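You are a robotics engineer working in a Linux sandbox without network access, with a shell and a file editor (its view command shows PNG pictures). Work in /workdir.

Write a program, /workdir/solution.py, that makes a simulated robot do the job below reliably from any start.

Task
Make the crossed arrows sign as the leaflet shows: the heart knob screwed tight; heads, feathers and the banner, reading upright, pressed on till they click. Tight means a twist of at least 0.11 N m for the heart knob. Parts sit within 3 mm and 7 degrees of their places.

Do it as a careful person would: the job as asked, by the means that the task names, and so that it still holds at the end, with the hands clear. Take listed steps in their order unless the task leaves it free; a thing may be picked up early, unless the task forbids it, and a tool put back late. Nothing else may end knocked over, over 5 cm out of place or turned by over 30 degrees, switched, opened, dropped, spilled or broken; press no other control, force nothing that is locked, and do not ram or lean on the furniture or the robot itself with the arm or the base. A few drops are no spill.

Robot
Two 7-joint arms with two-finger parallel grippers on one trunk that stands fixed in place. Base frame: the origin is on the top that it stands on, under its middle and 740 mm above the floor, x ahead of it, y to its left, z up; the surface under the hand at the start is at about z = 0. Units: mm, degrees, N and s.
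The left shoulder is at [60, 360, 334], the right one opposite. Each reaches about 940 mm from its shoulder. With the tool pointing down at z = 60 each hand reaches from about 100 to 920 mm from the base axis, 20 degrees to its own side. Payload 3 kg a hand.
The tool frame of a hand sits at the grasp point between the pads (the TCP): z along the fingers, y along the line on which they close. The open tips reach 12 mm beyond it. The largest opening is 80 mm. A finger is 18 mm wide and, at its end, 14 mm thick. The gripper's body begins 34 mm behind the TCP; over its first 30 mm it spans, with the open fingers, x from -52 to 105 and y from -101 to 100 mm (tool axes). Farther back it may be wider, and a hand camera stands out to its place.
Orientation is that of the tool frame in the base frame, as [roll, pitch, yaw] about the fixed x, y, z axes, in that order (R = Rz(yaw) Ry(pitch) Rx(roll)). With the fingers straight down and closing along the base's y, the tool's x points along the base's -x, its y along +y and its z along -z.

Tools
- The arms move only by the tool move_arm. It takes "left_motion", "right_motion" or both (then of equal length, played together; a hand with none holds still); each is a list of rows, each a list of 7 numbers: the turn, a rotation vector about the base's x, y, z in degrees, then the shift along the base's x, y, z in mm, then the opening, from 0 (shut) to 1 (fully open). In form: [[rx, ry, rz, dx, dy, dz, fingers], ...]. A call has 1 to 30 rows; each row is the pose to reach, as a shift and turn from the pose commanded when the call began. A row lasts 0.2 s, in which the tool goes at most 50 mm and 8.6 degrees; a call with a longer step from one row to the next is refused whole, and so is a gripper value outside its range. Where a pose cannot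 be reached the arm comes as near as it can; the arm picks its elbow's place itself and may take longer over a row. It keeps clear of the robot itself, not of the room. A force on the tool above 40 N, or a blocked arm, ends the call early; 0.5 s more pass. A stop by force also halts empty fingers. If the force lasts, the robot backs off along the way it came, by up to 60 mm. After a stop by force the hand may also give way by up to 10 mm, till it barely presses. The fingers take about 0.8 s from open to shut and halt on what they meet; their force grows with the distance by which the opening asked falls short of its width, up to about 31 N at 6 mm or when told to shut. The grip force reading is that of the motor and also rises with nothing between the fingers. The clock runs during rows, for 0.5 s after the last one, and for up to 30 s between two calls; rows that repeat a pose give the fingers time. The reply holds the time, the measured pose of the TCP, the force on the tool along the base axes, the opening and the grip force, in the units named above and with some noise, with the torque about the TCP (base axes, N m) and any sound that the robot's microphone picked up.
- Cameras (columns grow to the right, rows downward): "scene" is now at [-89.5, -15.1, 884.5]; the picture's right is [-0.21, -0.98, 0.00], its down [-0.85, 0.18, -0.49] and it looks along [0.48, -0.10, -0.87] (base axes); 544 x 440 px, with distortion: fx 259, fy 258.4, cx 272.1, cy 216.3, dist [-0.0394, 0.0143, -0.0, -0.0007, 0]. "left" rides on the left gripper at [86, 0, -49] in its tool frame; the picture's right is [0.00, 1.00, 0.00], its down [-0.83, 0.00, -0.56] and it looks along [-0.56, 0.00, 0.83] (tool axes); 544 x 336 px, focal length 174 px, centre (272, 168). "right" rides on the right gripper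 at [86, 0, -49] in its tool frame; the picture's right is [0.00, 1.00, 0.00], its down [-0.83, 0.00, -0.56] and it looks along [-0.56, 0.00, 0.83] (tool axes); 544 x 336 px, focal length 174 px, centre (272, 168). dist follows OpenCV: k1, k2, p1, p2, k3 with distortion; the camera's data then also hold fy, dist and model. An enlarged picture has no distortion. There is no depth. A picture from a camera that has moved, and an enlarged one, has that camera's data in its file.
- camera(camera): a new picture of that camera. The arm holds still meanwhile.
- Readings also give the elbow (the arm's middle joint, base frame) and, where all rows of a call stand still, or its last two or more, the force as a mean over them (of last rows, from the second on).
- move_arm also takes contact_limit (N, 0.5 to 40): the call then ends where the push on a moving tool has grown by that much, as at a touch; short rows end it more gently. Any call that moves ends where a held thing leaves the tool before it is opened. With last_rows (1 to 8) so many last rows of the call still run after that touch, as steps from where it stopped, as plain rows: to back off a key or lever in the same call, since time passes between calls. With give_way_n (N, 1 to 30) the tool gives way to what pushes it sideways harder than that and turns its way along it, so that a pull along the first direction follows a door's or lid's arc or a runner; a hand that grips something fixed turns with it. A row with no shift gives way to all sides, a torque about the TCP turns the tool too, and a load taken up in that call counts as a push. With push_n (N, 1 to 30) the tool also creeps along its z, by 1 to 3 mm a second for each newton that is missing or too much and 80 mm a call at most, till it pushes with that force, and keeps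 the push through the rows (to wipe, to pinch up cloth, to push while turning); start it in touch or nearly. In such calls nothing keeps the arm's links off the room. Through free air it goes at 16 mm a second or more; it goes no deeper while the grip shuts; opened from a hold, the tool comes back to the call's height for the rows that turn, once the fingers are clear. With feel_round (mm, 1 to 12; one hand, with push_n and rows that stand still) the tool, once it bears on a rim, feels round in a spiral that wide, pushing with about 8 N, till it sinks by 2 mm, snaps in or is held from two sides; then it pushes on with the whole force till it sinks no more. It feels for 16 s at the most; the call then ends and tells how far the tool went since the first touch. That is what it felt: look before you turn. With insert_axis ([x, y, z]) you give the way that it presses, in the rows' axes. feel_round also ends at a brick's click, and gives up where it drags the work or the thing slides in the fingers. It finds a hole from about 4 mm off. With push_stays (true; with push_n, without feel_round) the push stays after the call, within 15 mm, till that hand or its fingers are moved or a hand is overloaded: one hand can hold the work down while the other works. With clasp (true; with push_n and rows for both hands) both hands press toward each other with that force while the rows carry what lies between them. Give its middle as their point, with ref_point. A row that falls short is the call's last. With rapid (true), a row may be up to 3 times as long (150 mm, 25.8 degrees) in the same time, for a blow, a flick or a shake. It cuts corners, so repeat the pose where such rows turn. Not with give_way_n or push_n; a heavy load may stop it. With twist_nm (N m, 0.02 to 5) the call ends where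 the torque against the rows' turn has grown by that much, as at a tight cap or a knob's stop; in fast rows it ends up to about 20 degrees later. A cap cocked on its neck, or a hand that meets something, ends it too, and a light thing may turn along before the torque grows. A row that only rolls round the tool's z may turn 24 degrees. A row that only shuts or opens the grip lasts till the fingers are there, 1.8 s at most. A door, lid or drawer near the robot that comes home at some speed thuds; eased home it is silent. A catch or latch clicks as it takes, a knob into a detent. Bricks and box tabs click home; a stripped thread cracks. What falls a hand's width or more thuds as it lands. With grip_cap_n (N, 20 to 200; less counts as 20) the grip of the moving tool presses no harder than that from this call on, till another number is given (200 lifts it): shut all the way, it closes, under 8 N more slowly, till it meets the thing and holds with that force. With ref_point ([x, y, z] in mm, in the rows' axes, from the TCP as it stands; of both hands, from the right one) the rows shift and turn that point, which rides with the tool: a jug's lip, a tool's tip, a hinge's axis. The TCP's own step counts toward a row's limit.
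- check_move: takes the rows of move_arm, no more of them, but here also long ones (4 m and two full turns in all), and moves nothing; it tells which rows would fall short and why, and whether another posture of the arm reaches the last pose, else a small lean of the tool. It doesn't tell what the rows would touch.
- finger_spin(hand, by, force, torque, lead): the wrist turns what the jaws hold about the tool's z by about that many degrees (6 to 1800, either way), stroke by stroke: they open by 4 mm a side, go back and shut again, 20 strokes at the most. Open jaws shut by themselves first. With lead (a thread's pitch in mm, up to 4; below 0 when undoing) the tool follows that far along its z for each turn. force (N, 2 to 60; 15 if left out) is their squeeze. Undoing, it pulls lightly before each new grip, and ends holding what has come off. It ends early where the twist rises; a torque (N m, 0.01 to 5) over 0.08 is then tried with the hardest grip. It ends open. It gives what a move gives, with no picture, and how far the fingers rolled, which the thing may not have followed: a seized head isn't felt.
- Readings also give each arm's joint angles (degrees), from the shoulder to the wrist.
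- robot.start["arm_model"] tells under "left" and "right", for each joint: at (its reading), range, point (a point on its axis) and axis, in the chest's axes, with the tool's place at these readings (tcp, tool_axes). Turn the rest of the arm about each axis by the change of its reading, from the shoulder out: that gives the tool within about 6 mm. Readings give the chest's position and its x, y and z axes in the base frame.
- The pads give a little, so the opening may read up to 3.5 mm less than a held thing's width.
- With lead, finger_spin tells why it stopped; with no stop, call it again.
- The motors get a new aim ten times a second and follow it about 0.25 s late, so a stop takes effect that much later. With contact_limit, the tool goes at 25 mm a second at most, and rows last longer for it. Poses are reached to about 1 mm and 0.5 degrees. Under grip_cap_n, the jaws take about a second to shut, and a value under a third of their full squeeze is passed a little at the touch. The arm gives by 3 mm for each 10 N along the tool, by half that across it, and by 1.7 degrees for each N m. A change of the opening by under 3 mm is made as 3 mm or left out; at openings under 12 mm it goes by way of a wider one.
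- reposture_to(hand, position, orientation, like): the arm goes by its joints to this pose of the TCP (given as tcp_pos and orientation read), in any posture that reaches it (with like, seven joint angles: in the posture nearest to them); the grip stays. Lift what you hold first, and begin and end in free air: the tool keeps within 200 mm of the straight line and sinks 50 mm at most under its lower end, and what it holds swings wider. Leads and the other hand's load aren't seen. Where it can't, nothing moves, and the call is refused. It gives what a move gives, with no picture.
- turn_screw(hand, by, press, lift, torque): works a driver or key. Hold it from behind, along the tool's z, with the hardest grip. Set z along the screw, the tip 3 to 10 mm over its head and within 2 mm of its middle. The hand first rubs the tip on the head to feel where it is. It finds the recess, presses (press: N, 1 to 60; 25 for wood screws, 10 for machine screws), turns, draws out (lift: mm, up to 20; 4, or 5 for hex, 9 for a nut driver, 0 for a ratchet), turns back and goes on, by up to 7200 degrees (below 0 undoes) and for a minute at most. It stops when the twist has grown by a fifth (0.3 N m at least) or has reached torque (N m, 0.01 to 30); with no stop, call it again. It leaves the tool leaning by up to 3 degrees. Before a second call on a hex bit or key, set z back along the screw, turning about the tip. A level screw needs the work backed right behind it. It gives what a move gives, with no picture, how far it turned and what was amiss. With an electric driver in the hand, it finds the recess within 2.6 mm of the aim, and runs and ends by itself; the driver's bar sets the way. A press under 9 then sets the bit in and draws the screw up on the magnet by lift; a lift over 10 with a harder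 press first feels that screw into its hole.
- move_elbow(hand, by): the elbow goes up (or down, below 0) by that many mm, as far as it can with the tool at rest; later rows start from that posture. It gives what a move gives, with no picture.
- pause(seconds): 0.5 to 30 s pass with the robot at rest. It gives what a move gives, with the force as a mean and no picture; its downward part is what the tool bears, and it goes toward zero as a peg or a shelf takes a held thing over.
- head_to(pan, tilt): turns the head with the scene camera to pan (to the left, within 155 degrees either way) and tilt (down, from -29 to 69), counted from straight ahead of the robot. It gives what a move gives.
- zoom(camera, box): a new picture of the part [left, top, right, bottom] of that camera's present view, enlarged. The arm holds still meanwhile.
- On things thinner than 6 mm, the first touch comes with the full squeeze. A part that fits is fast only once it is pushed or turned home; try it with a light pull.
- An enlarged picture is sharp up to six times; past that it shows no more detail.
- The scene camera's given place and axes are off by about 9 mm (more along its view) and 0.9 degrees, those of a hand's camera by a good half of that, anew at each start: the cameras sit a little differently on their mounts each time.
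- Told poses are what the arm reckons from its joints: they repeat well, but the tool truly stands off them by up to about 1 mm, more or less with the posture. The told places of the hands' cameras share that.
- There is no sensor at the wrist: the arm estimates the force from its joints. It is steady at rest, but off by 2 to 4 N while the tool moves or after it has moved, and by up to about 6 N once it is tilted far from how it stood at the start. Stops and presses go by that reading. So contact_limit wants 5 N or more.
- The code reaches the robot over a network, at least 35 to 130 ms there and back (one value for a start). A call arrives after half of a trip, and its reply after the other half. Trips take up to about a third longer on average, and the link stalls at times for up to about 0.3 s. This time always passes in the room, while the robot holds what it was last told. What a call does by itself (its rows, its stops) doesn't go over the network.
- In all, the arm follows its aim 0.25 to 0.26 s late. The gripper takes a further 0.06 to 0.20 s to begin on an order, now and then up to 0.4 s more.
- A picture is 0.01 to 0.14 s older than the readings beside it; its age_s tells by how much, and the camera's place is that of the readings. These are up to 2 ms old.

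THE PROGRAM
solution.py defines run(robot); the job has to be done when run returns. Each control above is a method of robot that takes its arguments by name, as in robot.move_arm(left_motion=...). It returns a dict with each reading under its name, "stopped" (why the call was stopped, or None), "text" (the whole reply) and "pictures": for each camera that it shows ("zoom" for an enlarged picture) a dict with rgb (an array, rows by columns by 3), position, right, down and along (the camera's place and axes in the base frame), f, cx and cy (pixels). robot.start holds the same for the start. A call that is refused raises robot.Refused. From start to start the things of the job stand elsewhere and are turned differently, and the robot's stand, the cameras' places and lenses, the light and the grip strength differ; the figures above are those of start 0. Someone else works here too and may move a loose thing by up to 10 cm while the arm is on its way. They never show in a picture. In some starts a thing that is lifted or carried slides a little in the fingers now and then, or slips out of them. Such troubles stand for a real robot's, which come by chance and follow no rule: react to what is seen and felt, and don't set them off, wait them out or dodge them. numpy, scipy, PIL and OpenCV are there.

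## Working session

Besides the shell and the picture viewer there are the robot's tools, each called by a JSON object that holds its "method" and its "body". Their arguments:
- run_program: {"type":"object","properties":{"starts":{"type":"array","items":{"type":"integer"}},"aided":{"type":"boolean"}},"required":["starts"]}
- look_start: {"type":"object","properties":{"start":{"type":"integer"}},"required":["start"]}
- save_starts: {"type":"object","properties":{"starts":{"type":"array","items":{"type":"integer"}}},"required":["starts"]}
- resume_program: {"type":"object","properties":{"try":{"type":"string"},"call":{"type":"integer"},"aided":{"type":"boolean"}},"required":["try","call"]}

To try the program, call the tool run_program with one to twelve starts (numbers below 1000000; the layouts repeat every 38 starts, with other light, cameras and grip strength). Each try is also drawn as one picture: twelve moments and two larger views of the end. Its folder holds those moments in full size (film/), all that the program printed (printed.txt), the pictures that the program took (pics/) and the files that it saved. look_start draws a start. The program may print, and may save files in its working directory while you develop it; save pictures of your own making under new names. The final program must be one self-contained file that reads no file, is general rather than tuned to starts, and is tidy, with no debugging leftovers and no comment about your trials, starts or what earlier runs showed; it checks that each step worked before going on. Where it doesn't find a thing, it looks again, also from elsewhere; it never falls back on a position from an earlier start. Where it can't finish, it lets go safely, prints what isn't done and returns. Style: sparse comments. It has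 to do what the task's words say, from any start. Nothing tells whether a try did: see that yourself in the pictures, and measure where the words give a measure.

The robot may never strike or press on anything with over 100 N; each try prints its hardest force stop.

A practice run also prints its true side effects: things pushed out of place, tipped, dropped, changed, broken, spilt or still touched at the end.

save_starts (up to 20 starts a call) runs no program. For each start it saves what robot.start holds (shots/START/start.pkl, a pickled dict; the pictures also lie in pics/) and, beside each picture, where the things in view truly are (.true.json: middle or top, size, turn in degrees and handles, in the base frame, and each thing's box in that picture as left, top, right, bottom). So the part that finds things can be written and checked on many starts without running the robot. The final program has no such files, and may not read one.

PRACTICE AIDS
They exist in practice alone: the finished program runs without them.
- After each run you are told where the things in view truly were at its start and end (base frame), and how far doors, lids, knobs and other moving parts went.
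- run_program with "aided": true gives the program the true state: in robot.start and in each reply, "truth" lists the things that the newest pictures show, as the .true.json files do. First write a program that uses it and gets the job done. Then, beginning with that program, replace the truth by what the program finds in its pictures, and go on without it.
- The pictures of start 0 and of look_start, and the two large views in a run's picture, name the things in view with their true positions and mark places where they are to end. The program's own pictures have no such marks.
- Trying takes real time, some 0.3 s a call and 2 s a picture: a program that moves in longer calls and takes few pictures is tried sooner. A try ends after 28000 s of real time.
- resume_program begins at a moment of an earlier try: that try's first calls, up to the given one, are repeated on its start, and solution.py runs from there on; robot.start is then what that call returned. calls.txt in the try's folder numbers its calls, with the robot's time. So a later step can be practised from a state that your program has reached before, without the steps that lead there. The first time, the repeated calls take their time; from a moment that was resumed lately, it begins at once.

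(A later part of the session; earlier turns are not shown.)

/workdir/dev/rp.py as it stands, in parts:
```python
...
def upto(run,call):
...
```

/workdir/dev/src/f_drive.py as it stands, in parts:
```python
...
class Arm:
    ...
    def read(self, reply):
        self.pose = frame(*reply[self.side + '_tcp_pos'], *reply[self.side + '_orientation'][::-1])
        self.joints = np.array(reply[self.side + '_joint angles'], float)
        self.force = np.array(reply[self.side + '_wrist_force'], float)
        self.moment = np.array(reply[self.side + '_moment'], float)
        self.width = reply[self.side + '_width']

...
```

```bash
cd /workdir; sed -n 330,630p dev/src/h_job.py
```

```text
            T = self.line_up()
            if self.insert(arm, part, T, radius):
                break
            arm.go(raised(T, CARRY - self.height(part)), speed=8)
        else:
            raise Trouble(f'the {part.name} does not go on')
        part.pose, part.placed = arm.pose @ self.in_hand, True
        if part.shape is KNOB:
            return self.screw(part)
        arm.push(8 if part.shape in SHAFTS else 30)
        print('    push', arm.force, xyz(inv(T) @ arm.pose))  # DEBUG
        part.done = arm.clicks > clicks and part.shape not in SHAFTS
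        self.let_go()
        part.pose = part.goal()
        self.confirm(arm, part)

    def confirm(self, arm, part):
        """Checks by eye that the part sits in its place. A shaft is done once it lies flat there."""
        views = [arm.picture(), arm.picture(apply(part.pose, part.shape.corners * 1.3))]
        self.sign.seen_closely = self.refine(self.sign, views)
        there = self.refine(part, views, (1.5, 1.5, 1, 0.5, 1, 2)) and part.in_place(part.pose)
        if not there and not part.done:
            part.pose, part.placed, part.seen_closely = flat(part.pose), False, False
            raise Trouble(f'the {part.name} does not sit right')
        if part.shape in SHAFTS:
            part.done = part.pose[2, 3] < self.height(part) + 2 and lean(part.pose) < 1.5
        if part.done:
            part.pose = flat(part.pose if there else part.goal(), self.height(part))

    def press(self, part):
        """Presses a part that stands in its place home with the shut fingertips."""
        for _, key, local in self.presses(part)[:1]:
            arm = key[0]
            if not arm.calibrated:
                return self.calibrate(arm)
            part.doubts[key] += 2
            self.approach(arm, part.pose @ local)
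            if not self.refine(self.sign, [arm.picture()]):
                return self.search(self.sign)
            self.confirm(arm, part)
            T, clicks = flat(part.pose, self.height(part)) @ local, arm.clicks
            arm.grip(0)
            arm.go(raised(T, 18))
            arm.lower(raised(T, -0.5))
            arm.push(10 if part.shape in SHAFTS else 32, 3)
            proud = arm.pose[2, 3] - T[2, 3]
            print('    press', proud, arm.force)  # DEBUG
            part.done = part.shape not in SHAFTS and (arm.clicks > clicks or proud < 0.3)
            arm.unload()
            arm.go(raised(T, 15), speed=15)
            arm.rise(T[2, 3] + LOOK)
            self.confirm(arm, part)
        if not part.done:
            part.placed = part.shape not in SHAFTS or sum(part.doubts.values()) < 3
            raise Trouble(f'the {part.name} is not pressed home')

    def knob_height(self, arm, knob):
        """Measures how the knob stands on the stud."""
        centred = frame(*self.sign.pose[:2, 3], ON_STUD)
        views = [arm.picture(apply(centred, KNOB.corners * 1.5))]
        T, score = fit(KNOB, self.match(knob, centred, views, 0.2)[0], views, (2, 2, 4, 0.3, 0.3, 4), self.cover(knob), 3)
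        print('    on stud', xyz(inv(self.sign.pose) @ T), round(score, 2))  # DEBUG
        if score < 0.7 or not knob.in_place(T):
            knob.placed = knob.seen_closely = False
            raise Trouble('the knob is not on the stud')
        knob.pose = frame(*T[:2, 3], ON_STUD, heading(T))
        return T[2, 3]

    def retake(self, knob):
        """Grips the knob where it stands on the stud, and goes on turning it."""
        seats = self.seat_costs(knob, knob.pose)
        arm, i = min(seats, key=seats.get)
        if not arm.calibrated:
            return self.calibrate(arm)
        self.sign.doubts[knob, arm, i] += 2.5
        grip, before = knob.grips[i], knob.pose
        self.approach(arm, knob.pose @ grip.pose, *self.seating(knob, grip.pose, knob.pose)[2:])
        if not self.refine(self.sign, [arm.picture()]):
            return self.search(self.sign)
        self.knob_height(arm, knob)
        if apart(before, knob.pose)[1] < 20:
            arm.grip(70)
            arm.go(raised(knob.pose @ grip.pose, 30))
            if arm.lower(knob.pose @ grip.pose, 1.5) > 2:
                raise Trouble('something is in the way beside the knob')
            self.clasp(arm, knob, grip)
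            self.screw(knob)

    def screw(self, knob):
        """Turns the held knob home, stroke by stroke, bearing down so that the sign stays put."""
        arm, push, twists = self.held[0], 10, [0.0]

        def rising():
            twists.append(arm.moment[2])
            last = twists[-2:] - np.median(twists)
            return last[-1] > 0.26 or last.mean() > 0.17 or arm.pose[2, 3] < 52

        for _ in range(40):
            poses = self.stroke(arm, knob, arm.aim, arm.joints)
            if not poses:
                self.regrip(arm, knob)
                continue
            try:
                stopped = arm.follow([arm.aim, *poses], 8, rising, push)
                print('    turn', len(poses), np.round(np.array(twists[-len(poses) - 1:]) * 100), arm.force, arm.joints.round())  # DEBUG
                if stopped and self.twist_ahead(arm) > np.median(twists) + 0.18:
                    break
            except Trouble:
                pass
            push = min(20, push + 4 * (self.track(arm, knob) > 5))
        else:
            raise Trouble('the knob does not get tight')
        self.sign.seen_closely = False
        self.put(self.sign, frame(*(arm.pose @ self.in_hand)[:2, 3], 0, heading(self.sign.pose)))
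        self.let_go(20)
        if self.knob_height(arm, knob) > 34:
            raise Trouble('the knob is not yet down')
        knob.pose, knob.done = at_height(knob.pose, 32), True

    def stroke(self, arm, knob, T, start):
        """The poses through which the hand can turn the knob from T. They lie close where the heart stands upright."""
        T, turned = tool(*T[:3, 3], heading(T) + 180), heading(inv(self.sign.pose) @ knob.pose)
        angles = sorted((turned - mark) % 360 for mark in (-1, 4, *range(45, 360, 45)))
        poses = [T] + [about(T, knob.pose[:2, 3], -angle) for angle in angles if 3 < angle < 290]
        return next((poses[1:n] for n in range(len(poses), 1, -1) if arm.thread(poses[:n], start, 8)[0] < np.inf), [])

    def twist_ahead(self, arm):
        """The twist that the held knob takes over the next few degrees."""
        twists, axis = [], (arm.pose @ self.in_hand)[:2, 3]
        arm.follow([about(arm.aim, axis, -angle) for angle in (3, 5)], 8, lambda: twists.append(arm.moment[2]), 15)
        print('    twist', np.round(np.array(twists) * 100), arm.force, arm.width)  # DEBUG
        return np.mean(twists or 0)

    def track(self, arm, knob):
        """Finds the sign under the held knob; returns how far it has turned along."""
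        self.check_grip()
        held, view = arm.pose @ self.in_hand, arm.picture()
        held, before = frame(*held[:2, 3], ON_STUD, heading(held)), frame(*held[:2, 3], 0, heading(self.sign.pose))
        shafts = [(part.shape, part.colour, part.seat) for part in self.parts if part.shape in SHAFTS]
        self.put(self.sign, sign_turn(before, [view], shafts, (-100, 12)))
        knob.pose = held
        if not self.refine(self.sign, [view], reach=6.0) or arm.pose[2, 3] < 52:
            self.sign.seen_closely = False
            raise Trouble('the sign is not under the knob as it should be')
        knob.pose = held
        print('    track', xyz(inv(self.sign.pose) @ held)[[0, 1, 5]], 'along %.1f' % heading(inv(self.sign.pose) @ before))  # DEBUG
        return heading(inv(self.sign.pose) @ before)

    def regrip(self, arm, knob):
        """Lets go of the knob, turns the hand back and grips it again."""
        arm.unload()
        knob.pose, self.held = at_height(knob.pose, ON_STUD), None
        arm.chain.load()
        arm.grip(78)
        options = []
        for grip in (grip for grip in knob.grips if grip.mounts):
            T = knob.pose @ grip.pose
            back = (heading(T) - heading(arm.pose) + 45) % 360 - 45
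            shares = np.linspace(0, 1, int(abs(back) / 70) + 2)[1:]
            way = [between(arm.pose, about(T, T[:2, 3], -back), share) for share in shares]
            way = [about(W, W[:2, 3], back * share) for W, share in zip(way, shares)]
            cost, run = arm.thread(way, arm.joints, 13)
            if run:
                options.append((len(self.stroke(arm, knob, T, run[-1])), -cost, grip, way))
        length, _, grip, way = max(options, key=lambda option: option[:2], default=(0, 0, None, None))
        if not length:
            raise Trouble('the knob cannot be turned from here')
        if arm.follow(way, 13):
            raise Trouble('the hand met something beside the knob')
        seen, score = fit(KNOB, knob.pose, [arm.picture(apply(knob.pose, KNOB.corners * 1.4))], (2, 2, 3, 0.1, 0.1, 5), reach=4)
        print('      knob', xyz(inv(knob.pose) @ seen), round(score, 2))  # DEBUG
        if score < 0.6:
            raise Trouble('the knob is not where it was left')
        if norm((seen - knob.pose)[:2, 3]) > 2.5 or abs(heading(inv(knob.pose) @ seen)) > 4:
            knob.pose = frame(*seen[:2, 3], ON_STUD, heading(seen))
            arm.go(knob.pose @ grip.pose, speed=8)
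        self.clasp(arm, knob, grip)

    # The whole.

    def advance(self, part):
        """Does the next thing that the part needs."""
        if not self.sign.seen_closely:
            vantages = [] if self.sign.pose is None else self.vantages(self.sign.pose[:2, 3], 190)
            if vantages and not vantages[0][0].calibrated:
                return self.calibrate(vantages[0][0])
            return self.search(self.sign)
        if part.pose is None:
            return self.search(part)
        if part.placed:
            return self.retake(part) if part.shape is KNOB else self.press(part)
        seats = self.seat_costs(part, part.goal())
        if min(seats.values()) > 7 and self.drag(self.sign, lambda pose: min(self.seat_costs(part, pose @ inv(self.sign.pose) @ part.goal()).values())):
            return
        way = self.plan(part, seats)
        if way is None:
            if not part.seen_closely:
                return self.search(part)
            if min(seats.values()) < np.inf and self.drag(part, lambda pose: min([cost for cost, *_ in self.any_grasps(part, pose)] + [np.inf])):
                return
            raise Trouble(f'the {part.name} or its seat is out of reach')
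        arm, i, like, spot = way
        if not arm.calibrated:
            return self.calibrate(arm)
        T, before, known = arm.above(levelled(part.pose) @ part.grips[i].pose, LOOK), part.pose, part.seen_closely
        if not known or max(apart(arm.pose, T)) > 30 or np.abs(arm.joints - like).max() > 50:
            part.doubts[arm, i] += 4
            self.use(arm).travel(T, like)
            part.doubts[arm, i] -= 4
            if not self.observe(arm, part):
                return self.search(part)
            if not known or part.placed or max(apart(before, part.pose)) > 8:
                return
        self.take(arm, part, i)
        if spot is None:
            self.sign.doubts[part, arm, i] += 2.5
            self.attach()
        else:
            part.relays += 1
            self.lay(itertools.chain([spot], itertools.islice(self.spots(part, arm, part.grips[i], spot, seats), 3)))

    def recover(self):
        """Frees the hands after a step went wrong: what is held is laid down on bare table."""
        if self.held:
            arm, part, grip = self.held
            if arm.width > 5 and arm.pose[2, 3] > grip.pose[2, 3] + 5 and not part.placed:
                try:
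                    arm.rise(CARRY + grip.pose[2, 3], 8)
                    self.lay(itertools.islice(self.spots(part, arm, grip, arm.pose @ self.in_hand), 12))
                except (Trouble, self.robot.Refused):
                    if self.held and arm.width > 5:
                        arm.lower(at_height(arm.pose, grip.pose[2, 3]))
        if self.held:
            self.let_go()
        for arm in self.arms:
            if arm.pose[2, 3] < LOOK:
                arm.unload()
                arm.rise(LOOK + 14, 10)

    def attempt(self, step, *arguments):
        """Runs a step. False if it went wrong."""
        try:
            step(*arguments)
        except (Trouble, self.robot.Refused, ValueError, IndexError) as trouble:
            print(f'Setback: {trouble}.')
            print('      at', self.robot.n, [f'{f.name}:{f.lineno}' for f in _tb.extract_tb(trouble.__traceback__)][1:])  # DEBUG
            return False
        return True

    def complete(self, part):
        """Works on a part till it is on; gives up after several setbacks."""
        setbacks = 0
        part.done or print('==', part.name, 'call', self.robot.n)  # DEBUG
        for _ in range(60):
            if part.done or setbacks > 11:
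                break
            if not self.attempt(self.advance, part):
                setbacks += 1
                self.attempt(self.recover)
        return part.done

    def review(self):
        """Looks the sign over from up to three sides; what is not seen in its place counts as not done."""
        unseen = [part for part in self.parts if part.done and part.shape not in SHAFTS]
        for arm in self.tour(self.sign):
            if self.observe(arm, self.sign):
                unseen = [part for part in unseen if not self.sits(arm, part)]
            if not unseen:
                break
        for part in unseen:
            part.done = False

    def sits(self, arm, part):
        view = arm.picture(apply(part.pose, part.shape.corners * 1.3))
        T, score = fit(part.shape, part.pose, [view], (1.5, 1.5, 1, 0.5, 1, 2), self.cover(part), 4)
        print('   review', part.name, xyz(inv(part.goal()) @ T), round(score, 2))  # DEBUG
        return score > 0.55 and part.in_place(T)

    def work(self):
        self.attempt(self.survey, [self.sign, *self.parts])
        for _ in range(2):
            if not all(self.complete(part) or part.placed for part in self.parts):
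                break
            if self.attempt(self.review) and all(part.done for part in self.parts):
                break

    def withdraw(self):
        self.attempt(self.recover)
        for arm in sorted(self.arms, key=lambda arm: np.allclose(arm.joints, arm.parked, atol=1)):
            self.attempt(arm.park)


def run(robot):
    job = Job(robot)
    job.work()
    job.withdraw()
    undone = [part.name for part in job.parts if not part.done]
    print(f'Not done: {", ".join(undone)}.' if undone else 'The sign is finished.')
```

```bash
cd /workdir; cat dev/src/a_geom.py; cat dev/dbg.py; cat dev/rp.py; ls runs | tail -12; cat dev/sb.sh dev/tr.sh dev/cl.py
```

```text
"""Assembles the crossed arrows sign. Units: mm, degrees, N. Poses are 4x4 matrices in the base frame."""
import itertools
from collections import Counter, namedtuple

import cv2
import numpy as np
from numpy.linalg import inv, norm
from scipy import ndimage, optimize
from scipy.spatial.transform import Rotation


class Trouble(Exception):
    """A step did not work out."""


Grip = namedtuple('Grip', 'pose width tilt mounts')


# ---------------------------------------------------------------- poses

def frame(x=0.0, y=0.0, z=0.0, yaw=0.0, pitch=0.0, roll=0.0):
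    T = np.eye(4)
    T[:3, :3] = Rotation.from_euler('xyz', [roll, pitch, yaw], degrees=True).as_matrix()
    T[:3, 3] = x, y, z
    return T


def tool(x=0.0, y=0.0, z=0.0, yaw=0.0, tilt=0.0):
    """Fingers down, the camera looking toward yaw; a positive tilt turns the camera downward."""
    return frame(x, y, z, yaw, tilt) @ np.diag([-1.0, 1.0, -1.0, 1.0])


def twist(d):
    T = np.eye(4)
    T[:3, :3] = Rotation.from_rotvec(d[3:], degrees=True).as_matrix()
    T[:3, 3] = d[:3]
    return T


def untwist(T):
    return np.r_[T[:3, 3], Rotation.from_matrix(T[:3, :3]).as_rotvec(degrees=True)]


def apply(T, points):
    return np.asarray(points, float) @ T[:3, :3].T + T[:3, 3]


def raised(T, dz):
    return frame(z=dz) @ T


def at_height(T, z):
    return raised(T, z - T[2, 3])


def heading(T):
    return np.degrees(np.arctan2(T[1, 0], T[0, 0]))


def flat(T, z=0.0):
    return frame(*T[:2, 3], z, heading(T))


def levelled(T):
    return flat(T, T[2, 3])


def lean(T):
    return np.degrees(np.arccos(np.clip(T[2, 2], -1, 1)))


def wrap(angle):
    return (angle + 180) % 360 - 180


def apart(A, B):
    d = untwist(inv(A) @ B)
    return norm(d[:3]), norm(d[3:])


def unit(v):
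    return v / np.maximum(norm(v, axis=-1, keepdims=True), 1e-9)


def arc(x, y, r, a0=0, a1=360, n=16):
    a = np.radians(np.linspace(a0, a1, n, endpoint=a1 - a0 < 360))
    return np.c_[x + r * np.cos(a), y + r * np.sin(a)]


def box(x0, x1, y0, y1):
    return np.array([(x0, y0), (x1, y0), (x1, y1), (x0, y1)], float)


def mirrored(half):
    return np.array(list(half) + [(x, -y) for x, y in half[::-1] if y], float)




# ---- debugging hooks (development only)
import pickle as _pk, time as _tm, traceback as _tb
LOG = []; QUIET = False
class Spy:
    def __init__(s, robot):
        s._r = robot; s.start = robot.start; s.Refused = robot.Refused; s.truth = {t['name']: t for t in robot.start.get('truth', [])}; s.n = 0
        LOG.append(('start', {}, robot.start))
    def __getattr__(s, name):
        def f(**kw):
            s.n += 1
            try: r = getattr(s._r, name)(**kw)
            except s.Refused as e:
                LOG.append((name, kw, str(e))); QUIET or print('   REFUSED', s.n, name, np.round(kw.get('position', 0)), np.round(kw.get('like', 0)), str(e)[:150]); raise
            LOG.append((name, kw, r))
            for t in r.get('truth', []): s.truth[t['name']] = t
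            if r.get('stopped') and not any(k in kw for k in ('twist_nm', 'contact_limit')): print('   STOP', s.n, name, r['stopped'][:150])
            for k in r:
                if any(w in k for w in ('sound', 'hear', 'mic')): print('   SOUND', s.n, k, r[k])
            for line in r.get('text', '').splitlines():
                if any(w in line.lower() for w in ('click', 'thud', 'crack', 'sound', 'heard')): print('   TEXT', s.n, line[:160])
            return r
        return f
def dump():
    out = []
    for n, kw, r in LOG:
        if isinstance(r, dict) and r.get('pictures'):
            r = dict(r, pictures={k: dict(p, rgb=cv2.imencode('.png', np.asarray(p['rgb']))[1]) for k, p in r['pictures'].items()})
        out.append((n, kw, r))
    _pk.dump(out, open('log.pkl', 'wb'))
np.set_printoptions(precision=1, suppress=True, linewidth=200)
def xyz(T): return np.r_[T[:3,3],Rotation.from_matrix(T[:3,:3]).as_euler('xyz',degrees=True)]
FITS = []; _SHAPES = [SIGN, *SHAFTS, HEAD, FEATHER, BANNER, KNOB]
_vi = View.__init__
def _init(s, *a, **k): _vi(s, *a, **k); s.call = len(LOG) - 1
View.__init__ = _init
_fit = fit
def fit(shape, T, views, spread, others=(), reach=5.0):
    out = _fit(shape, T, views, spread, others, reach)
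    FITS.append((len(LOG) - 1, _SHAPES.index(shape), T, [(v.call, v.pose, v.hand, v.table) for v in views], spread, [(_SHAPES.index(s), P) for s, P in others], reach, *out))
    return out
_dump = dump
def dump(): _dump(); _pk.dump(FITS, open('fits.pkl', 'wb'))
# rp.py: job=upto(run, call): replays a run's own build up to a call
import sys,os,pickle,cv2,numpy as np,runpy,io,contextlib
class Halt(BaseException): pass
def upto(run,call):
    L=pickle.load(open(f'/workdir/runs/{run}/log.pkl','rb'))
    for n,kw,r in L:
        if isinstance(r,dict):
            for p in (r.get('pictures') or {}).values(): p['rgb']=cv2.imdecode(p['rgb'],1)
    class Robot:
        class Refused(Exception): pass
        start=L[0][2]; i=0
        def __getattr__(s,name):
            def f(**kw):
                s.i+=1; n,k,r=L[s.i]
                if s.i==call: raise Halt()
                assert n==name,('diverged',s.i,n,name)
                if isinstance(r,str): raise s.Refused(r)
                return r
            return f
    g={}; exec(compile(open(f'/workdir/runs/{run}/solution.py').read(),'solution.py','exec'),g)
    job=g['Job'](g['Spy'](Robot()))
    try:
        with contextlib.redirect_stdout(io.StringIO()): job.work()
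    except Halt as h: tb=h.__traceback__
    frames={}
    while tb: frames[tb.tb_frame.f_code.co_name]=tb.tb_frame.f_locals; tb=tb.tb_next
    return job,g,L,frames
030_start79
031_start45
031_start52
031_start66
031_start79
032_start35
032_start45
032_start60
032_start65
032_start66
032_start79
replay
#!/bin/bash
# sb.sh run [n]: setbacks of a run
grep -A1 "Setback\|STOP\|REFUSED\|^==\|slid\|DROP" /workdir/runs/$1/trace.txt | grep "Setback\|STOP\|REFUSED\|^==\|slid\|DROP\| at [0-9]" | sed "s/  */ /g; s/'//g; s/\[ /[/g; s/Setback: /SB /; s/advance:/adv:/; s/; the commanded pose is now the measured one//; s/(the readings are from after the stop)//; s/it found no way there; nothing moved//; s/reposture_to/repo/" | awk '/^ at /{printf "%s",$0; next}{printf "\n%s",$0}' | cut -c1-210 | uniq -c | sed 's/^ *1 //; s/^ *//' | head -${2:-30}; echo
#!/bin/bash
# tr.sh run from-pattern [n] [drop-pattern]: compact trace
sed -n "/$2/,\$p" /workdir/runs/$1/trace.txt | grep -v "TEXT\|${4:-ZZZ}" | sed "s/  */ /g; s/\[ /[/g; s/'//g; s/attempt:[0-9]*, //; s/advance:/adv:/" | cut -c1-170 | uniq -c | sed 's/^ *1 //; s/^ *//' | head -${3:-40}
import sys, pickle, numpy as np
np.set_printoptions(precision=1, suppress=True, linewidth=220)
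L=pickle.load(open(f'/workdir/runs/{sys.argv[1]}/log.pkl','rb'))
a,b=int(sys.argv[2]),int(sys.argv[3]); side=sys.argv[4] if len(sys.argv)>4 else None
for i in range(a,min(b+1,len(L))):
    n,kw,r=L[i]
    if isinstance(r,str): print(i,n,'REFUSED',r[:80]); continue
    if n in('camera','zoom','check_move'): print(i,n,kw.get('camera',''),r['text'][:200].replace('\n',' | ') if n=='check_move' else ''); continue
    s=side or kw.get('hand') or ('left' if 'left_motion' in kw else 'right')
    m=kw.get(s+'_motion'); o={k:v for k,v in kw.items() if k in('push_n','contact_limit','twist_nm')}
    f=lambda v:' '.join('%.1f'%x for x in v); g=lambda v:' '.join('%.0f'%x for x in v)
    print(i,n[:4],s[0],'t%.0f'%r['time_s'],len(m) if m else '',o or '','|',f(r[s+'_tcp_pos']),'|',g(r[s+'_orientation']),'| q',g(r[s+'_joint angles']),'| F',g(r[s+'_wrist_force']),'w%.1f'%r[s+'_width'],(r['stopped'] or '')[:50],r.get('heard',''))
```

```bash
cd /workdir; cat dev/src/b_shapes.py; cat dev/src/c_fit.py
```

```text
# ---------------------------------------------------------------- shapes

class Shape:
    """Upright slabs with holes, tapered pegs and painted lines; gives edge samples and a solid test."""
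    CELL = 0.4

    def __init__(self, slabs, holes=(), pegs=(), lines=(), step=1.5):
        self.slabs, self.holes, self.pegs, self.step = slabs, holes, pegs, step
        outline = np.vstack([poly for poly, _, _ in slabs])
        self.low, self.high = outline.min(0) - 2, outline.max(0) + 2
        self.radius = norm(outline, axis=1).max()
        size = np.ceil((self.high - self.low) / self.CELL).astype(int)
        self.top = np.full(size[::-1], -1.0, np.float32)
        self.bottom = np.full(size[::-1], 99.0, np.float32)
        for poly, z0, z1 in slabs:
            mask = np.zeros(size[::-1], np.uint8)
            cv2.fillPoly(mask, [np.int32(((poly - self.low) / self.CELL - 0.5) * 16)], 1, shift=4)
            self.top[mask > 0] = np.maximum(self.top[mask > 0], z1)
            self.bottom[mask > 0] = np.minimum(self.bottom[mask > 0], z0)
        y, x = (np.indices(self.top.shape) + 0.5) * self.CELL + self.low[::-1, None, None]
        for px, py, _, z1, r, tip, taper in pegs:
            d = np.hypot(x - px, y - py)
            self.top = np.where(d < r + 0.2, z1 - taper * np.clip((d - tip) / (r - tip), 0, 1), self.top)
        self.top, self.bottom = ndimage.minimum_filter(self.top, 3), ndimage.maximum_filter(self.bottom, 3)
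        self.height = float(self.top.max())
        segments = []
        for poly, z0, z1 in slabs:
            for a, b, c in zip(np.roll(poly, 1, 0), poly, np.roll(poly, -1, 0)):
                segments += [((*b, z), (*c, z)) for z in (z0, z1)]
                if unit(b - a) @ unit(c - b) < 0.6:
                    segments.append(((*b, z0), (*b, z1)))
        rings = list(holes)
        for px, py, z0, z1, r, tip, _ in pegs:
            rings += [(px, py, z0, r), (px, py, z1, tip)]
        self.points, self.tangents = self.sample([*segments, *lines])
        self.slab_edges = len(self.sample(segments)[0])
        for px, py, z, r in rings:
            ring = np.c_[arc(0, 0, 1, n=int(6 + 5 * r)), np.zeros(int(6 + 5 * r))]
            self.points = np.vstack([self.points, ring * r + (px, py, z)])
            self.tangents = np.vstack([self.tangents, np.cross([0, 0, 1], ring)])
        self.corners = np.vstack([np.c_[poly, np.full(len(poly), z)] for poly, *zs in slabs for z in zs])

    def sample(self, segments, step=None):
        points, tangents = [], []
        for a, b in np.array(segments, float):
            n = max(1, round(norm(b - a) / (step or self.step)))
            points.append(a + np.outer((np.arange(n) + 0.5) / n, b - a))
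            tangents.append(np.tile(unit(b - a), (n, 1)))
        return np.vstack(points), np.vstack(tangents)

    def edges(self, eye):
        """Edge samples as seen from eye (own frame), with the flanks of the pegs."""
        flanks = []
        for px, py, z0, z1, r, tip, taper in self.pegs:
            toward = np.r_[eye[:2] - (px, py), 0]
            if norm(toward) > 0.4 * abs(eye[2] - z1):
                for side in np.outer([1, -1], np.cross([0, 0, 1], unit(toward))):
                    flanks.append((side * r + (px, py, z0), side * r + (px, py, z1 - taper)))
        if not flanks:
            return self.points, self.tangents
        points, tangents = self.sample(flanks, 0.8)
        return np.vstack([self.points, points]), np.vstack([self.tangents, tangents])

    def cells(self, points):
        cell = np.floor((points[..., :2] - self.low) / self.CELL).astype(int)
        return cell[..., 1].clip(0, self.top.shape[0] - 1), cell[..., 0].clip(0, self.top.shape[1] - 1)

    def height_at(self, points):
        return self.top[self.cells(points)]

    def contains(self, points):
        cells = self.cells(points)
        return (points[..., 2] < self.top[cells] - 0.25) & (points[..., 2] > self.bottom[cells] + 0.25)


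def feather_outline():
    notches = [(x - 10.5 * k, y) for k in range(5) for x, y in ((19.3, 22), (20.9, 18.3), (17.5, 18.3), (13.5, 22))]
    return mirrored([(38, 8), (24, 22), *notches, (-38, 22), (-24, 0)])


def heart_outline(x=11.57, y=7.43, r=13.43, tip=-24.08):
    first = np.degrees(np.arctan2(tip - y, -x) + np.arccos(r / np.hypot(x, y - tip)))
    lobe = arc(x, y, r, first, np.degrees(np.arccos(-x / r)), 24)
    return np.vstack([[(0, tip)], lobe, lobe[-2::-1] * (-1, 1)])


def shaft_shape(lap_low, lap_high):
    slabs = [(box(-100, -8.45, -7.9, 7.9), 0, 14), (box(8.45, 100, -7.9, 7.9), 0, 14), (box(-8.45, 8.45, -7.9, 7.9), lap_low, lap_high)]
    stripes = [((x, -8, 14), (x, 8, 14)) for x in (-43.9, -40.25, -36.9, -33.25)]
    pegs = [(x, 0, 14, 23.2, 2.5, 1, 2.5) for x in (-92, -62, 78, 91)]
    return Shape(slabs, [(0, 0, lap_high, 3.55)], pegs, stripes)


def sign_shape():
    guides = apply(frame(yaw=45), [(x, y, 0) for x in (-36, 36) for y in (-11.6, 11.6)])
    pegs = [(x, y, 18, 27, 3, 1.2, 2.5) for x, y, _ in guides]
    pegs += [(x, -92, 18, 27, 2.5, 1, 2.5) for x in (-30, 30)] + [(0, 0, 18, 41, 3, 2.25, 1)]
    planks = [((-w, y + d, 18), (w, y + d, 18))
              for y, w in ((-70.5, 92), (-23.5, 112), (23.5, 112), (70.5, 92)) for d in (-0.66, 0.66)]
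    return Shape([(arc(0, 0, 120, n=180), 0, 15.6), (arc(0, 0, 118.7, n=180), 15.6, 18)], (), pegs, planks, 4)


SIGN = sign_shape()
SHAFTS = shaft_shape(0, 7), shaft_shape(7, 14)
HEAD = Shape([(mirrored([(29, 0), (-15, 22), (-29, 22), (-25, 0)]), 0, 10)], [(x, 0, 10, 3.1) for x in (-17.5, -4.5)])
FEATHER = Shape([(feather_outline(), 0, 10)], [(x, 0, 10, 3.1) for x in (-7, 23)])
BANNER = Shape([(mirrored([(36.3, 0), (40, 14), (-40, 14), (-36.3, 0)]), 0, 10)], [(x, 0, 10, 3.1) for x in (-30, 30)])
KNOB = Shape([(heart_outline(), 12, 26), (arc(0, 0, 12, n=40), 0, 12)])


# ---------------------------------------------------------------- pictures

class View:
    """An undistorted picture with its camera; hand holds the tool's pose and opening, for hiding fingers."""

    def __init__(self, picture, table=None, mount=np.eye(4), hand=None):
        self.rgb, self.f, self.hand = np.asarray(picture['rgb'], np.float32), picture['f'], hand
        self.centre = np.array([picture['cx'], picture['cy']]) - 0.5
        self.size = np.array(self.rgb.shape[1::-1])
        if 'dist' in picture:
            K = np.array([[self.f, 0, self.centre[0]], [0, picture['fy'], self.centre[1]], [0, 0, 1]])
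            plain = K.copy()
            plain[1, 1] = self.f
            self.rgb = cv2.undistort(self.rgb, K, np.asarray(picture['dist'], float), None, plain)
        self.told = np.eye(4)
        self.told[:3, :3] = Rotation.from_matrix(np.c_[picture['right'], picture['down'], picture['along']]).as_matrix()
        self.told[:3, 3] = picture['position']
        self.table, self.materials = table_tone(self) if table is None else table, None
        self.place(mount)

    def place(self, mount):
        self.pose = self.told @ mount
        self.eye = self.pose[:3, 3]

    def depth(self, points):
        return (points - self.eye) @ self.pose[:3, 2]

    def project(self, points):
        local = (points - self.eye) @ self.pose[:3, :3]
        return self.centre + self.f * local[..., :2] / np.maximum(local[..., 2:], 1)

    def shows(self, pixels, margin=1):
        return ((pixels >= margin) & (pixels <= self.size - 1 - margin)).all(-1)

    def behind_fingers(self, points):
        if self.hand is None:
            return np.zeros(points.shape[:-1], bool)
        to_tool, half = inv(self.hand[0]), self.hand[1] / 2
        eye = apply(to_tool, self.eye)
        ray = apply(to_tool, points) - eye
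        hidden = ray[..., 2] < 0.2 * -ray[..., 0]
        for x in (11, 0, -11):
            t = (x - eye[0]) / np.minimum(ray[..., 0], -1e-6)
            y, z = np.abs(eye[1] + t * ray[..., 1]), eye[2] + t * ray[..., 2]
            back = np.maximum(0, -z)
            hidden |= (t < 1) & (z < 13.5) & (y > half - 1.5 + 0.5 * np.maximum(0, back - 14)) & (y < half + 18 + back)
        return hidden

    def hidden(self, points, things):
        hidden = self.behind_fingers(points)
        for shape, T in things:
            start, eye = apply(inv(T), points), apply(inv(T), self.eye)
            ray = unit(eye - start)
            ray[np.abs(ray) < 1e-6] = 1e-6
            spans = (np.array([[*shape.low, 0], [*shape.high, shape.height]])[:, None] - start) / ray
            near, far = np.maximum(spans.min(0).max(1), 0.6), spans.max(0).min(1)
            steps = near[:, None] + (far - near)[:, None] * np.linspace(0, 1, 28) ** 1.5
            hidden |= (far > near) & shape.contains(start[:, None] + steps[..., None] * ray[:, None]).any(1)
        return hidden


def edge_peaks(view, pixels, normals, span, keep=5):
    """The strongest colour steps along each normal: offsets in pixels, and strengths from 0 to 1."""
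    stride = max(0.5, span / 24)
    offsets = np.arange(-np.ceil(span / stride) - 2, np.ceil(span / stride) + 3) * stride
    image = cv2.GaussianBlur(view.rgb, (0, 0), max(0.7, stride))
    profile = 0
    for side in (-2, 0, 2):
        at = (pixels + side * stride * normals[:, ::-1] * (1, -1))[:, None] + offsets[:, None] * normals[:, None]
        profile = profile + cv2.remap(image, at.astype(np.float32), None, cv2.INTER_CUBIC, borderMode=cv2.BORDER_REPLICATE) / 3
    step = norm(profile[:, 2:] - profile[:, :-2], axis=2) / (profile[:, 1:-1].mean(2) + 40)
    a, b, c = step[:, :-2], step[:, 1:-1], step[:, 2:]
    where = offsets[2:-2] + stride * 0.5 * ((a - c) / np.minimum(a - 2 * b + c, -1e-9)).clip(-1, 1)
    floor = 2.5 * np.percentile(step, 15)
    strength = np.where((b >= a) & (b > c), np.maximum(b - floor, 0), 0)
    best = np.argsort(-strength, 1)[:, :keep]
    strength = np.take_along_axis(strength, best, 1)
    return np.take_along_axis(where, best, 1), strength / (strength + 0.05)


def measure_edges(shape, T, views, others, reach):
    """Per visible edge sample: how it shifts with the pose, the steps near it and a pixel's size (all in mm).

    Also whether it is sure to show, which a crease between two faces of one colour is not.
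    """
    found = []
    for view in views:
        local, tangents = shape.edges(apply(inv(T), view.eye))
        points = apply(T, local)
        pixels = view.project(points)
        along = view.project(apply(T, local + 0.1 * tangents)) - pixels
        pixel = np.maximum(view.depth(points), 1) / view.f
        use = view.shows(pixels, 3) & (norm(along, axis=1) * pixel > 0.025)
        use[use] = ~view.hidden(points[use], [(shape, T), *others])
        if use.sum() < 5:
            continue
        ray = points[use] - view.eye
        aside = unit(np.cross(ray, tangents[use] @ T[:3, :3].T)) * np.maximum(0.7, pixel[use, None])
        behind = [view.hidden(view.eye + 1.5 * (ray + side * aside), [(shape, T)]) for side in (1, -1)]
        sure = (np.flatnonzero(use) >= shape.slab_edges) | ~(behind[0] & behind[1])
        local, pixels, pixel = local[use], pixels[use], pixel[use]
        normals = unit(along[use])[:, ::-1] * (1, -1)
        slopes = [((view.project(apply(T @ twist(d), local)) - pixels) * normals).sum(1) * pixel * 100 for d in np.eye(6) / 100]
        where, strength = edge_peaks(view, pixels, normals, max(3, reach / np.median(pixel)))
        found.append((np.transpose(slopes), where * pixel[:, None], strength, pixel, sure))
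    if not found:
        return None
    return [np.concatenate(column) for column in zip(*found)]


def fit(shape, T, views, spread, others=(), reach=5.0):
    """Moves the shape onto the pictures' edges. spread: the doubt per axis of the first guess (0 fixes it).

    Returns the pose and the share of visible edges that the pictures bear out, in the worse of two directions.
    """
    spread = np.array(spread, float)
    free, guess, score = spread > 0, T, 0.0
    for turn, span in enumerate(s for s in (reach, 3.0, 1.5, 0.8) if s <= reach):
        edges = measure_edges(shape, T, views, others, 1.5 * span)
        if edges is None:
            return guess, 0.0
        slopes, where, strength, pixel, sure = edges
        bearing, slopes, so_far = slopes[:, :2] ** 2 * sure[:, None], slopes[:, free], untwist(inv(guess) @ T)[free]
        d, widths = np.zeros(free.sum()), np.geomspace(span / 2, span / 5, 6)
        if turn == 0 and reach >= 3:
            grid = np.linspace(-span, span, 11)
            trials = np.zeros((11 ** 3, 6))
            trials[:, [0, 1, 5]] = np.array(list(itertools.product(grid, repeat=3))) * (1, 1, 57 / shape.radius)
            trials, thin = trials[:, free], slice(None, None, max(1, len(where) // 250))
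            miss = ((trials @ slopes[thin].T)[..., None] - where[thin]) / (span / 5 + pixel[thin, None] / 2)
            d = trials[(strength[thin] * np.exp(-miss ** 2 / 2)).max(2).sum(1).argmax()]
            widths = np.geomspace(span / 4, span / 6, 6)
        for width in widths:
            miss = (where - (slopes @ d)[:, None]) / np.maximum(width, 0.6 * pixel)[:, None]
            odds = strength * np.exp(-miss ** 2 / 2)
            aim = (odds * where).sum(1) / (odds.sum(1) + 1e-9)
            weight = odds.sum(1) / (odds.sum(1) + 0.15) / (0.3 ** 2 + pixel ** 2)
            prior = spread[free] ** -2.0
            d = np.linalg.solve(slopes.T * weight @ slopes + np.diag(prior), slopes.T * weight @ aim - prior * so_far)
        move = np.zeros(6)
        move[free] = d
        T = T @ twist(move)
        near = np.abs(where - (slopes @ d)[:, None]) < np.maximum(0.55, 1.1 * pixel)[:, None]
        score = (((strength > 0.15) & near).any(1) @ bearing / np.maximum(bearing.sum(0), 12)).min()
    return T, score
```

```bash
cd /workdir; cat dev/src/d_find.py; cat dev/ed.py; tail -30 runs/032_start60/trace.txt | cut -c1-200
```

```text
# ---------------------------------------------------------------- finding things

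TABLE, WHITE, BLACK, BROWN, RED, PINK = range(6)


def tones(rgb):
    """Per pixel: redness, blueness and brightness, all as logarithms."""
    logs = np.log(cv2.GaussianBlur(rgb, (0, 0), 0.8).clip(0, 255) + 8)
    return np.dstack([logs[..., 0] - logs[..., 1], logs[..., 2] - logs[..., 1], logs.mean(2)])


def table_tone(view):
    """The greenest of the common colours in a whole picture."""
    lit = tones(view.rgb)[::2, ::2].reshape(-1, 3)
    lit = lit[lit[:, 2] > 3.9]
    counts, reds, blues = np.histogram2d(lit[:, 0], lit[:, 1], np.arange(-0.6, 0.6, 0.01))
    counts = ndimage.gaussian_filter(counts, 2)
    peaks = np.argwhere((counts == ndimage.maximum_filter(counts, 7)) & (counts >= 0.08 * counts.max()))
    i, j = peaks[peaks.sum(1).argmin()]
    return np.median(lit[norm(lit[:, :2] - (reds[i], blues[j]), axis=1) < 0.04], 0)


def materials(view):
    """Per pixel, how far it looks like each material, from 0 to 1. Colours count against the table's."""
    red, blue, bright = np.moveaxis(tones(view.rgb) - view.table, -1, 0)

    def over(value, limit, soft):
        return np.clip((value - limit) / soft / 2 + 0.5, 0, 1)

    return np.dstack([over(-np.hypot(red, blue), -0.06, 0.02) * over(bright, -1.1, 0.2),
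                      over(red + blue, 0.085, 0.03) * over(-red, -0.2, 0.04) * over(blue, 0.01, 0.02) * over(bright, -0.25, 0.15),
                      over(-red, -0.42, 0.08) * over(-bright, 0.7, 0.15) * over(red + blue, 0.07, 0.05),
                      over(red, 0.38, 0.08) * over(-red, -1.05, 0.1) * over(-blue, -0.02, 0.06),
                      over(red, 0.9, 0.12) * over(blue, 0.05, 0.08),
                      over(red, 0.3, 0.06) * over(-red, -0.95, 0.1) * over(blue, 0.1, 0.05)]).astype(np.float32)


def sample(views, points, steep=0.35):
    """The materials at these points, from the last view that shows each; and which of them are shown."""
    found, seen = np.zeros((*points.shape[:-1], 6), np.float32), np.zeros(points.shape[:-1], bool)
    for view in views:
        if view.materials is None:
            view.materials = materials(view)
        pixels = view.project(points)
        shown = view.shows(pixels) & (unit(view.eye - points)[..., 2] > steep) & (view.depth(points) > 20)
        shown[shown] = ~view.behind_fingers(points[shown])
        columns, rows = np.round(pixels[shown]).astype(int).T
        found[shown] = view.materials[rows, columns]
        seen |= shown
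    return found, seen


def lattice(low, high, cell, z=0.0):
    x, y = np.meshgrid(*[np.arange(a, b + cell / 2, cell) for a, b in zip(low, high)], indexing='ij')
    return np.dstack([x, y, np.full(x.shape, z)])


def mean_under(image, weights):
    return cv2.filter2D(image, -1, np.float32(weights), borderType=cv2.BORDER_CONSTANT)


def sightings(shape, colour, views, low, high, z=0.0, count=4):
    """The likeliest poses of a shape by its patch of colour, with how well each matches."""
    cell = 5.0 if shape is SIGN else 2.5
    thick = max(z1 for _, _, z1 in shape.slabs)
    points = lattice(low, high, cell, z + (thick - 5 if shape is KNOB else thick / 2))
    found, seen = sample(views, points)
    patch, ground = found[..., colour], found[..., TABLE] + (z > 0) * found[..., PINK]
    gap = 3 + 0.3 * min(thick, 14)
    half = cell * np.ceil((shape.radius + gap + 8) / cell)
    around = lattice((-half, -half), (half, half), cell)
    turns = [0] if shape is SIGN else np.arange(0, 180, 3) if shape in SHAFTS else np.arange(0, 360, 10)
    scores = []
    for yaw in turns:
        inside = shape.height_at(apply(frame(yaw=-yaw), around)) > 0
        away = ndimage.distance_transform_edt(~inside) * cell
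        ring = (away > gap) & (away < gap + 7)
        own = mean_under(patch, inside / inside.sum() - 1.5 * ring / ring.sum())
        own /= mean_under(np.float32(seen), inside / inside.sum()).clip(0.5 if shape is SIGN else 0.75)
        scores.append(own * (2 * mean_under(ground, ring / ring.sum())).clip(0, 1))
    best, turn = np.max(scores, 0), np.argmax(scores, 0)
    peaks = np.argwhere((best == ndimage.maximum_filter(best, int(50 / cell))) & (best > 0.3))
    peaks = sorted(map(tuple, peaks), key=lambda peak: -best[peak])[:count]
    return [(frame(*points[peak][:2], z, turns[turn[peak]]), best[peak]) for peak in peaks]


def sign_turn(T, views, mounted, yaws=(0, 360)):
    """Turns a centred sign pose so that its pegs and what is mounted on it lie where they are seen."""
    turns = np.array([T @ frame(yaw=yaw) for yaw in np.arange(*yaws, 1.5)])

    def materials_at(points):
        return sample(views, np.einsum('nij,kj->nki', turns[:, :3, :3], points) + T[:3, 3])

    pegs = [(x + dx, y + dy, 22.5) for x, y, *_ in SIGN.pegs[:-1] for dx, dy in arc(0, 0, 1.5, n=5)]
    found, seen = materials_at(np.array(pegs))
    evidence = 6 * np.where(seen, 1 - found[..., PINK], 0.4).mean(1)
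    for shape, colour, seat in mounted:
        points = lattice(shape.low, shape.high, 4).reshape(-1, 3)
        points[:, 2] = shape.height_at(points)
        found, seen = materials_at(apply(seat, points[points[:, 2] > 0]))
        evidence += 3 * np.where(seen, found[..., colour], 0.4).mean(1)
    return turns[ndimage.uniform_filter1d(evidence, 3, mode='wrap').argmax()]


def shaft_ends(T, views, colour):
    """Slides and turns a shaft's pose along its line so that its red stripes and its ends lie where they are seen."""
    points = lattice((-180, -4), (180, 4), 1, 14)
    found, seen = sample(views, apply(T, points))
    red = np.where(seen, found[..., RED] + found[..., PINK], 0.15).mean(1)
    body = np.where(seen, found[..., colour], 0.5).mean(1)

    def evidence(shift, way):
        x = way * (points[:, 0, 0] - shift)
        return 2 * red[np.abs(x + 38.6) < 6].mean() + body[np.abs(np.abs(x) - 92) < 7].mean() - body[np.abs(np.abs(x) - 110) < 7].mean()

    shift, way = max(itertools.product(range(-60, 61), (1, -1)), key=lambda option: evidence(*option))
    return T @ frame(shift, yaw=90 - 90 * way)


def lettering(T, view):
    """Above 0 where the banner reads upright in this pose, below where upside down, and about 0 with no words."""
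    pixels = view.project(apply(T, lattice((-23, -7), (23, 7), 0.5, 10))).astype(np.float32)
    ink = cv2.remap(view.rgb.mean(2), pixels, None, cv2.INTER_LINEAR)
    x, y = np.moveaxis(lattice((-23, -7), (23, 7), 0.5)[..., :2], -1, 0)
    dark = (np.abs(x + 7.3) < 1.1) & (np.abs(y) < 3) | (np.abs(y - 3.8) < 0.9) & (np.abs(x + 8) < 11)
    return (ink[::-1, ::-1][dark].mean() - ink[dark].mean()) / (ink.mean() + 5)
A='dev/src/a_geom.py'; B='dev/src/b_shapes.py'; C='dev/src/c_fit.py'; D='dev/src/d_find.py'; E='dev/src/e_arm.py'; F='dev/src/f_drive.py'; G='dev/src/g_look.py'; H='dev/src/h_job.py'
def sub(path, old, new):
    s=open(path).read()
    assert s.count(old)==1, (s.count(old), path, old[:70])
    open(path,'w').write(s.replace(old,new))
def cut(path, first, upto, new):
    s=open(path).read()
    assert s.count(first)==1, (s.count(first), first)
    a=s.index(first); b=len(s) if upto is None else s.index(upto,a+1)
    open(path,'w').write(s[:a]+new+s[b:])
      fit sign [-0.   0.1 -0.3 -0.   0.   0. ] 0.96
    off [-0.5 -1.  18.   0.1  0.5 -0.1]
      held [-0.6 -1.5 -0.9 -0.2  0.3 -0. ] 0.9
      fit sign [-0.   0.2 -0.2 -0.1  0.  -0. ] 0.86
    off [ 0.3 -0.4  0.5  0.  -0.   0.3]
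    short 0.37 [-0.3  1.4 -1.2] [ 0.  -0.2  0.1  0.   0.   0.2] 140.5
    push [-3.3  4.   9.8] [ 0.1 -0.6  0.3  0.   0.   0.1]
      fit sign [ 0.  -0.2 -0.   0.1  0.1  0. ] 0.92
      fit brown shaft [-0.2  0.5  0.3  0.2 -0.2 -0.5] 0.93
== heart knob call 103
   saw heart knob [ 264.  -351.     0.     0.     0.   -93.3] 1.0 0.98
      fit heart knob [ 0.  -0.4 -0.5  0.   0.  -0.1] 0.96
   grip heart knob left 47 48.4 [-0.   0.3  0.1  0.1 -0.2  0.1] [ 0.1  0.3 -2.9] [  40.   82.   58.   59.  -44.   70. -100.]
   saw heart knob [ 320.2 -279.2    0.     0.     0.   -92.9] 0.98 1.0
      fit heart knob [-0.1 -0.3 -0.6  0.  -0.   0. ] 1.0
   grip heart knob left 6 42.8 [-0.4 -0.2  0.7  0.1 -0.1  0.1] [-0.1  0.7 -1.8] [  44.   54.   28.   90.  -32.   44. -142.]
Traceback (most recent call last):
  File "solution.py", line 545, in clearance
    ramp = np.maximum(0.89 * (self.foot[self.cells(x, y + side)[1]] - x) + 0.45 * z, z - 275)
                                        ~~~~~~~~~~^^^^^^^^^^^^^
  File "solution.py", line 519, in cells
    return tuple(np.round((value - first) / self.CELL).astype(int).clip(0, size - 1)
  File "solution.py", line 519, in <genexpr>
    return tuple(np.round((value - first) / self.CELL).astype(int).clip(0, size - 1)
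                 ~~~~~~~~~~~~~~~~~~~~~~~~~~~~~~~~~~~~~~~~~~~~~~~~~~~~~~^^^^^^^^^^^^^
RecursionError: maximum recursion depth exceeded
```

```bash
cd /workdir/dev; cat > t47.py <<'E'
import sys,traceback,collections
exec(open('rp.py').read().replace("except Halt as h: tb=h.__traceback__","except (Halt,RecursionError) as h: tb=h.__traceback__; TB.append(tb)").replace("def upto","TB=[]\ndef upto"))
job,g,L,fr=upto(sys.argv[1],10**6)
tb=TB[0]; st=[]
while tb: st.append(tb.tb_frame); tb=tb.tb_next
print([f'{f.f_code.co_name}:{f.f_lineno}' for f in st[:16]])
np.set_printoptions(precision=1,suppress=True,linewidth=200)
for f in st[:14]:
    if f.f_code.co_name.startswith('swing'): print(f.f_code.co_name,f.f_locals['goal'],f.f_locals['self'].joints)
E
time python3 t47.py 032_start60
```

```text
['upto:28', 'work:1875', '<genexpr>:1875', 'complete:1850', 'attempt:1837', 'advance:1810', 'attach:1594', 'line_up:1546', 'carry:929', 'swing_level:952', 'swing_level:952', 'swing_level:952', 'swing_level:952', 'swing_level:952', 'swing_level:952', 'swing_level:952']
swing_level [ 57.8  27.   -0.5 120.4  -0.   32.6 114.4] [  18.    35.8   41.1  118.1  -37.1   39.8 -207. ]
swing_level [ 72.4  27.9 -14.  120.1  11.6  33.4 113.6] [  18.    35.8   41.1  118.1  -37.1   39.8 -207. ]
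swing_level [ 80.3  29.1 -21.3 119.7  18.1  34.4 112.7] [  18.    35.8   41.1  118.1  -37.1   39.8 -207. ]
swing_level [ 83.6  29.8 -24.4 119.5  20.9  35.  112.6] [  18.    35.8   41.1  118.1  -37.1   39.8 -207. ]
swing_level [ 85.2  30.2 -25.9 119.4  22.2  35.3 112.6] [  18.    35.8   41.1  118.1  -37.1   39.8 -207. ]
real	0m46.132s
user	0m51.092s
sys	0m0.475s
```

```bash
cd /workdir; dev/sb.sh 032_start65 14; dev/sb.sh 032_start35 14; cat dev/t19.py
```

```text
== white shaft call 15
== brown shaft call 84
== heart knob call 127
STOP 140 move_arm stopped in row 1 (right hand): the force on the tool passed its limit at 40 N ; the commanded pose is now the me
SB the heart knob is not held as it should be. at 140 [adv:1807, take:1475, clasp:1486, check_grip:1491]
11 SB the heart knob or its seat is out of reach. at 148 [adv:1794]


== white shaft call 16
== brown shaft call 73
== heart knob call 169
SB the heart knob no longer lies as it did. at 177 [adv:1807, take:1470]
== white head call 364
12 SB the white head or its seat is out of reach. at 383 [adv:1794]

from t5 import *
class R: pass
def setup(s):
    r=R(); r.start=pickle.load(open(f'/workdir/shots/{s}/start.pkl','rb')); T=layout(s); b=Job(r); room=b.room
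    room.wall=(740. if max(t['centre'][0] for t in T.values())>700 or 'light switch rocker' not in T else 690.)-20; room.foot[:]=room.wall
    G=room.GRID; room.table[:]=(G[...,0]>0)&(G[...,0]<room.wall)&(G[...,1]>min(-480,min(t['centre'][1] for n,t in T.items() if n in names)-60))&(G[...,1]<340)
    for n,t in T.items():
        if 'leaflet' in n and 'size' in t:
            m=np.abs(G[0,:,1]-t['centre'][1])<t['size'][0]/2+15; room.foot[m]=t['centre'][0]-t['size'][1]/2-10
    room.table&=G[...,0]<room.foot
    for n,th in zip(names,[b.sign,*b.parts]):
        if n in T:
            th.pose=frame(*T[n]['centre'][:2],0,T[n]['yaw']); th.seen_closely=True
            P=lattice(th.shape.low,th.shape.high,2).reshape(-1,3); P=P[th.shape.height_at(P)>0]
            room.table[room.cells(*apply(th.pose,P).T[:2])]=False
    for a in b.arms:
        a.calibrated=True; a.handicap=0; a.pose=a.aim=a.home; q=a.chain.solve(a.home); a.joints=a.parked=q[a.chain.strain(q,np.array([[0,0,5000,1.]]*8)).argmin()]
    return b,T
def mount(b,p):
    if p.pose is not None:
        P=lattice(p.shape.low,p.shape.high,2).reshape(-1,3); b.room.table[b.room.cells(*apply(p.pose,P).T[:2])]=True
    p.pose=p.goal(); p.placed=True
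if __name__=='__main__':
  for s in map(int,sys.argv[1:]):
    b,T=setup(s); out=[]; t0=time.time()
    for p in b.parts:
        seats=b.seat_costs(p,p.goal()); m=min(seats.values())
        if m==np.inf: out.append('SHIFT')
        elif p.pose is None: out.append('?')
        else:
            w=b.plan(p,seats)
            out.append('DRAG(%d,%d)'%tuple(p.pose[:2,3]) if w is None else w[0].side[0]+('relay%d'%p.grips[w[1]].tilt if w[3] is not None else '')+('!%d'%m if m>4 else ''))
        mount(b,p)
    print(s,'sign',xyz(b.sign.pose)[[0,1,5]].astype(int),' '.join(out),'%.0fs'%(time.time()-t0),flush=True)
```

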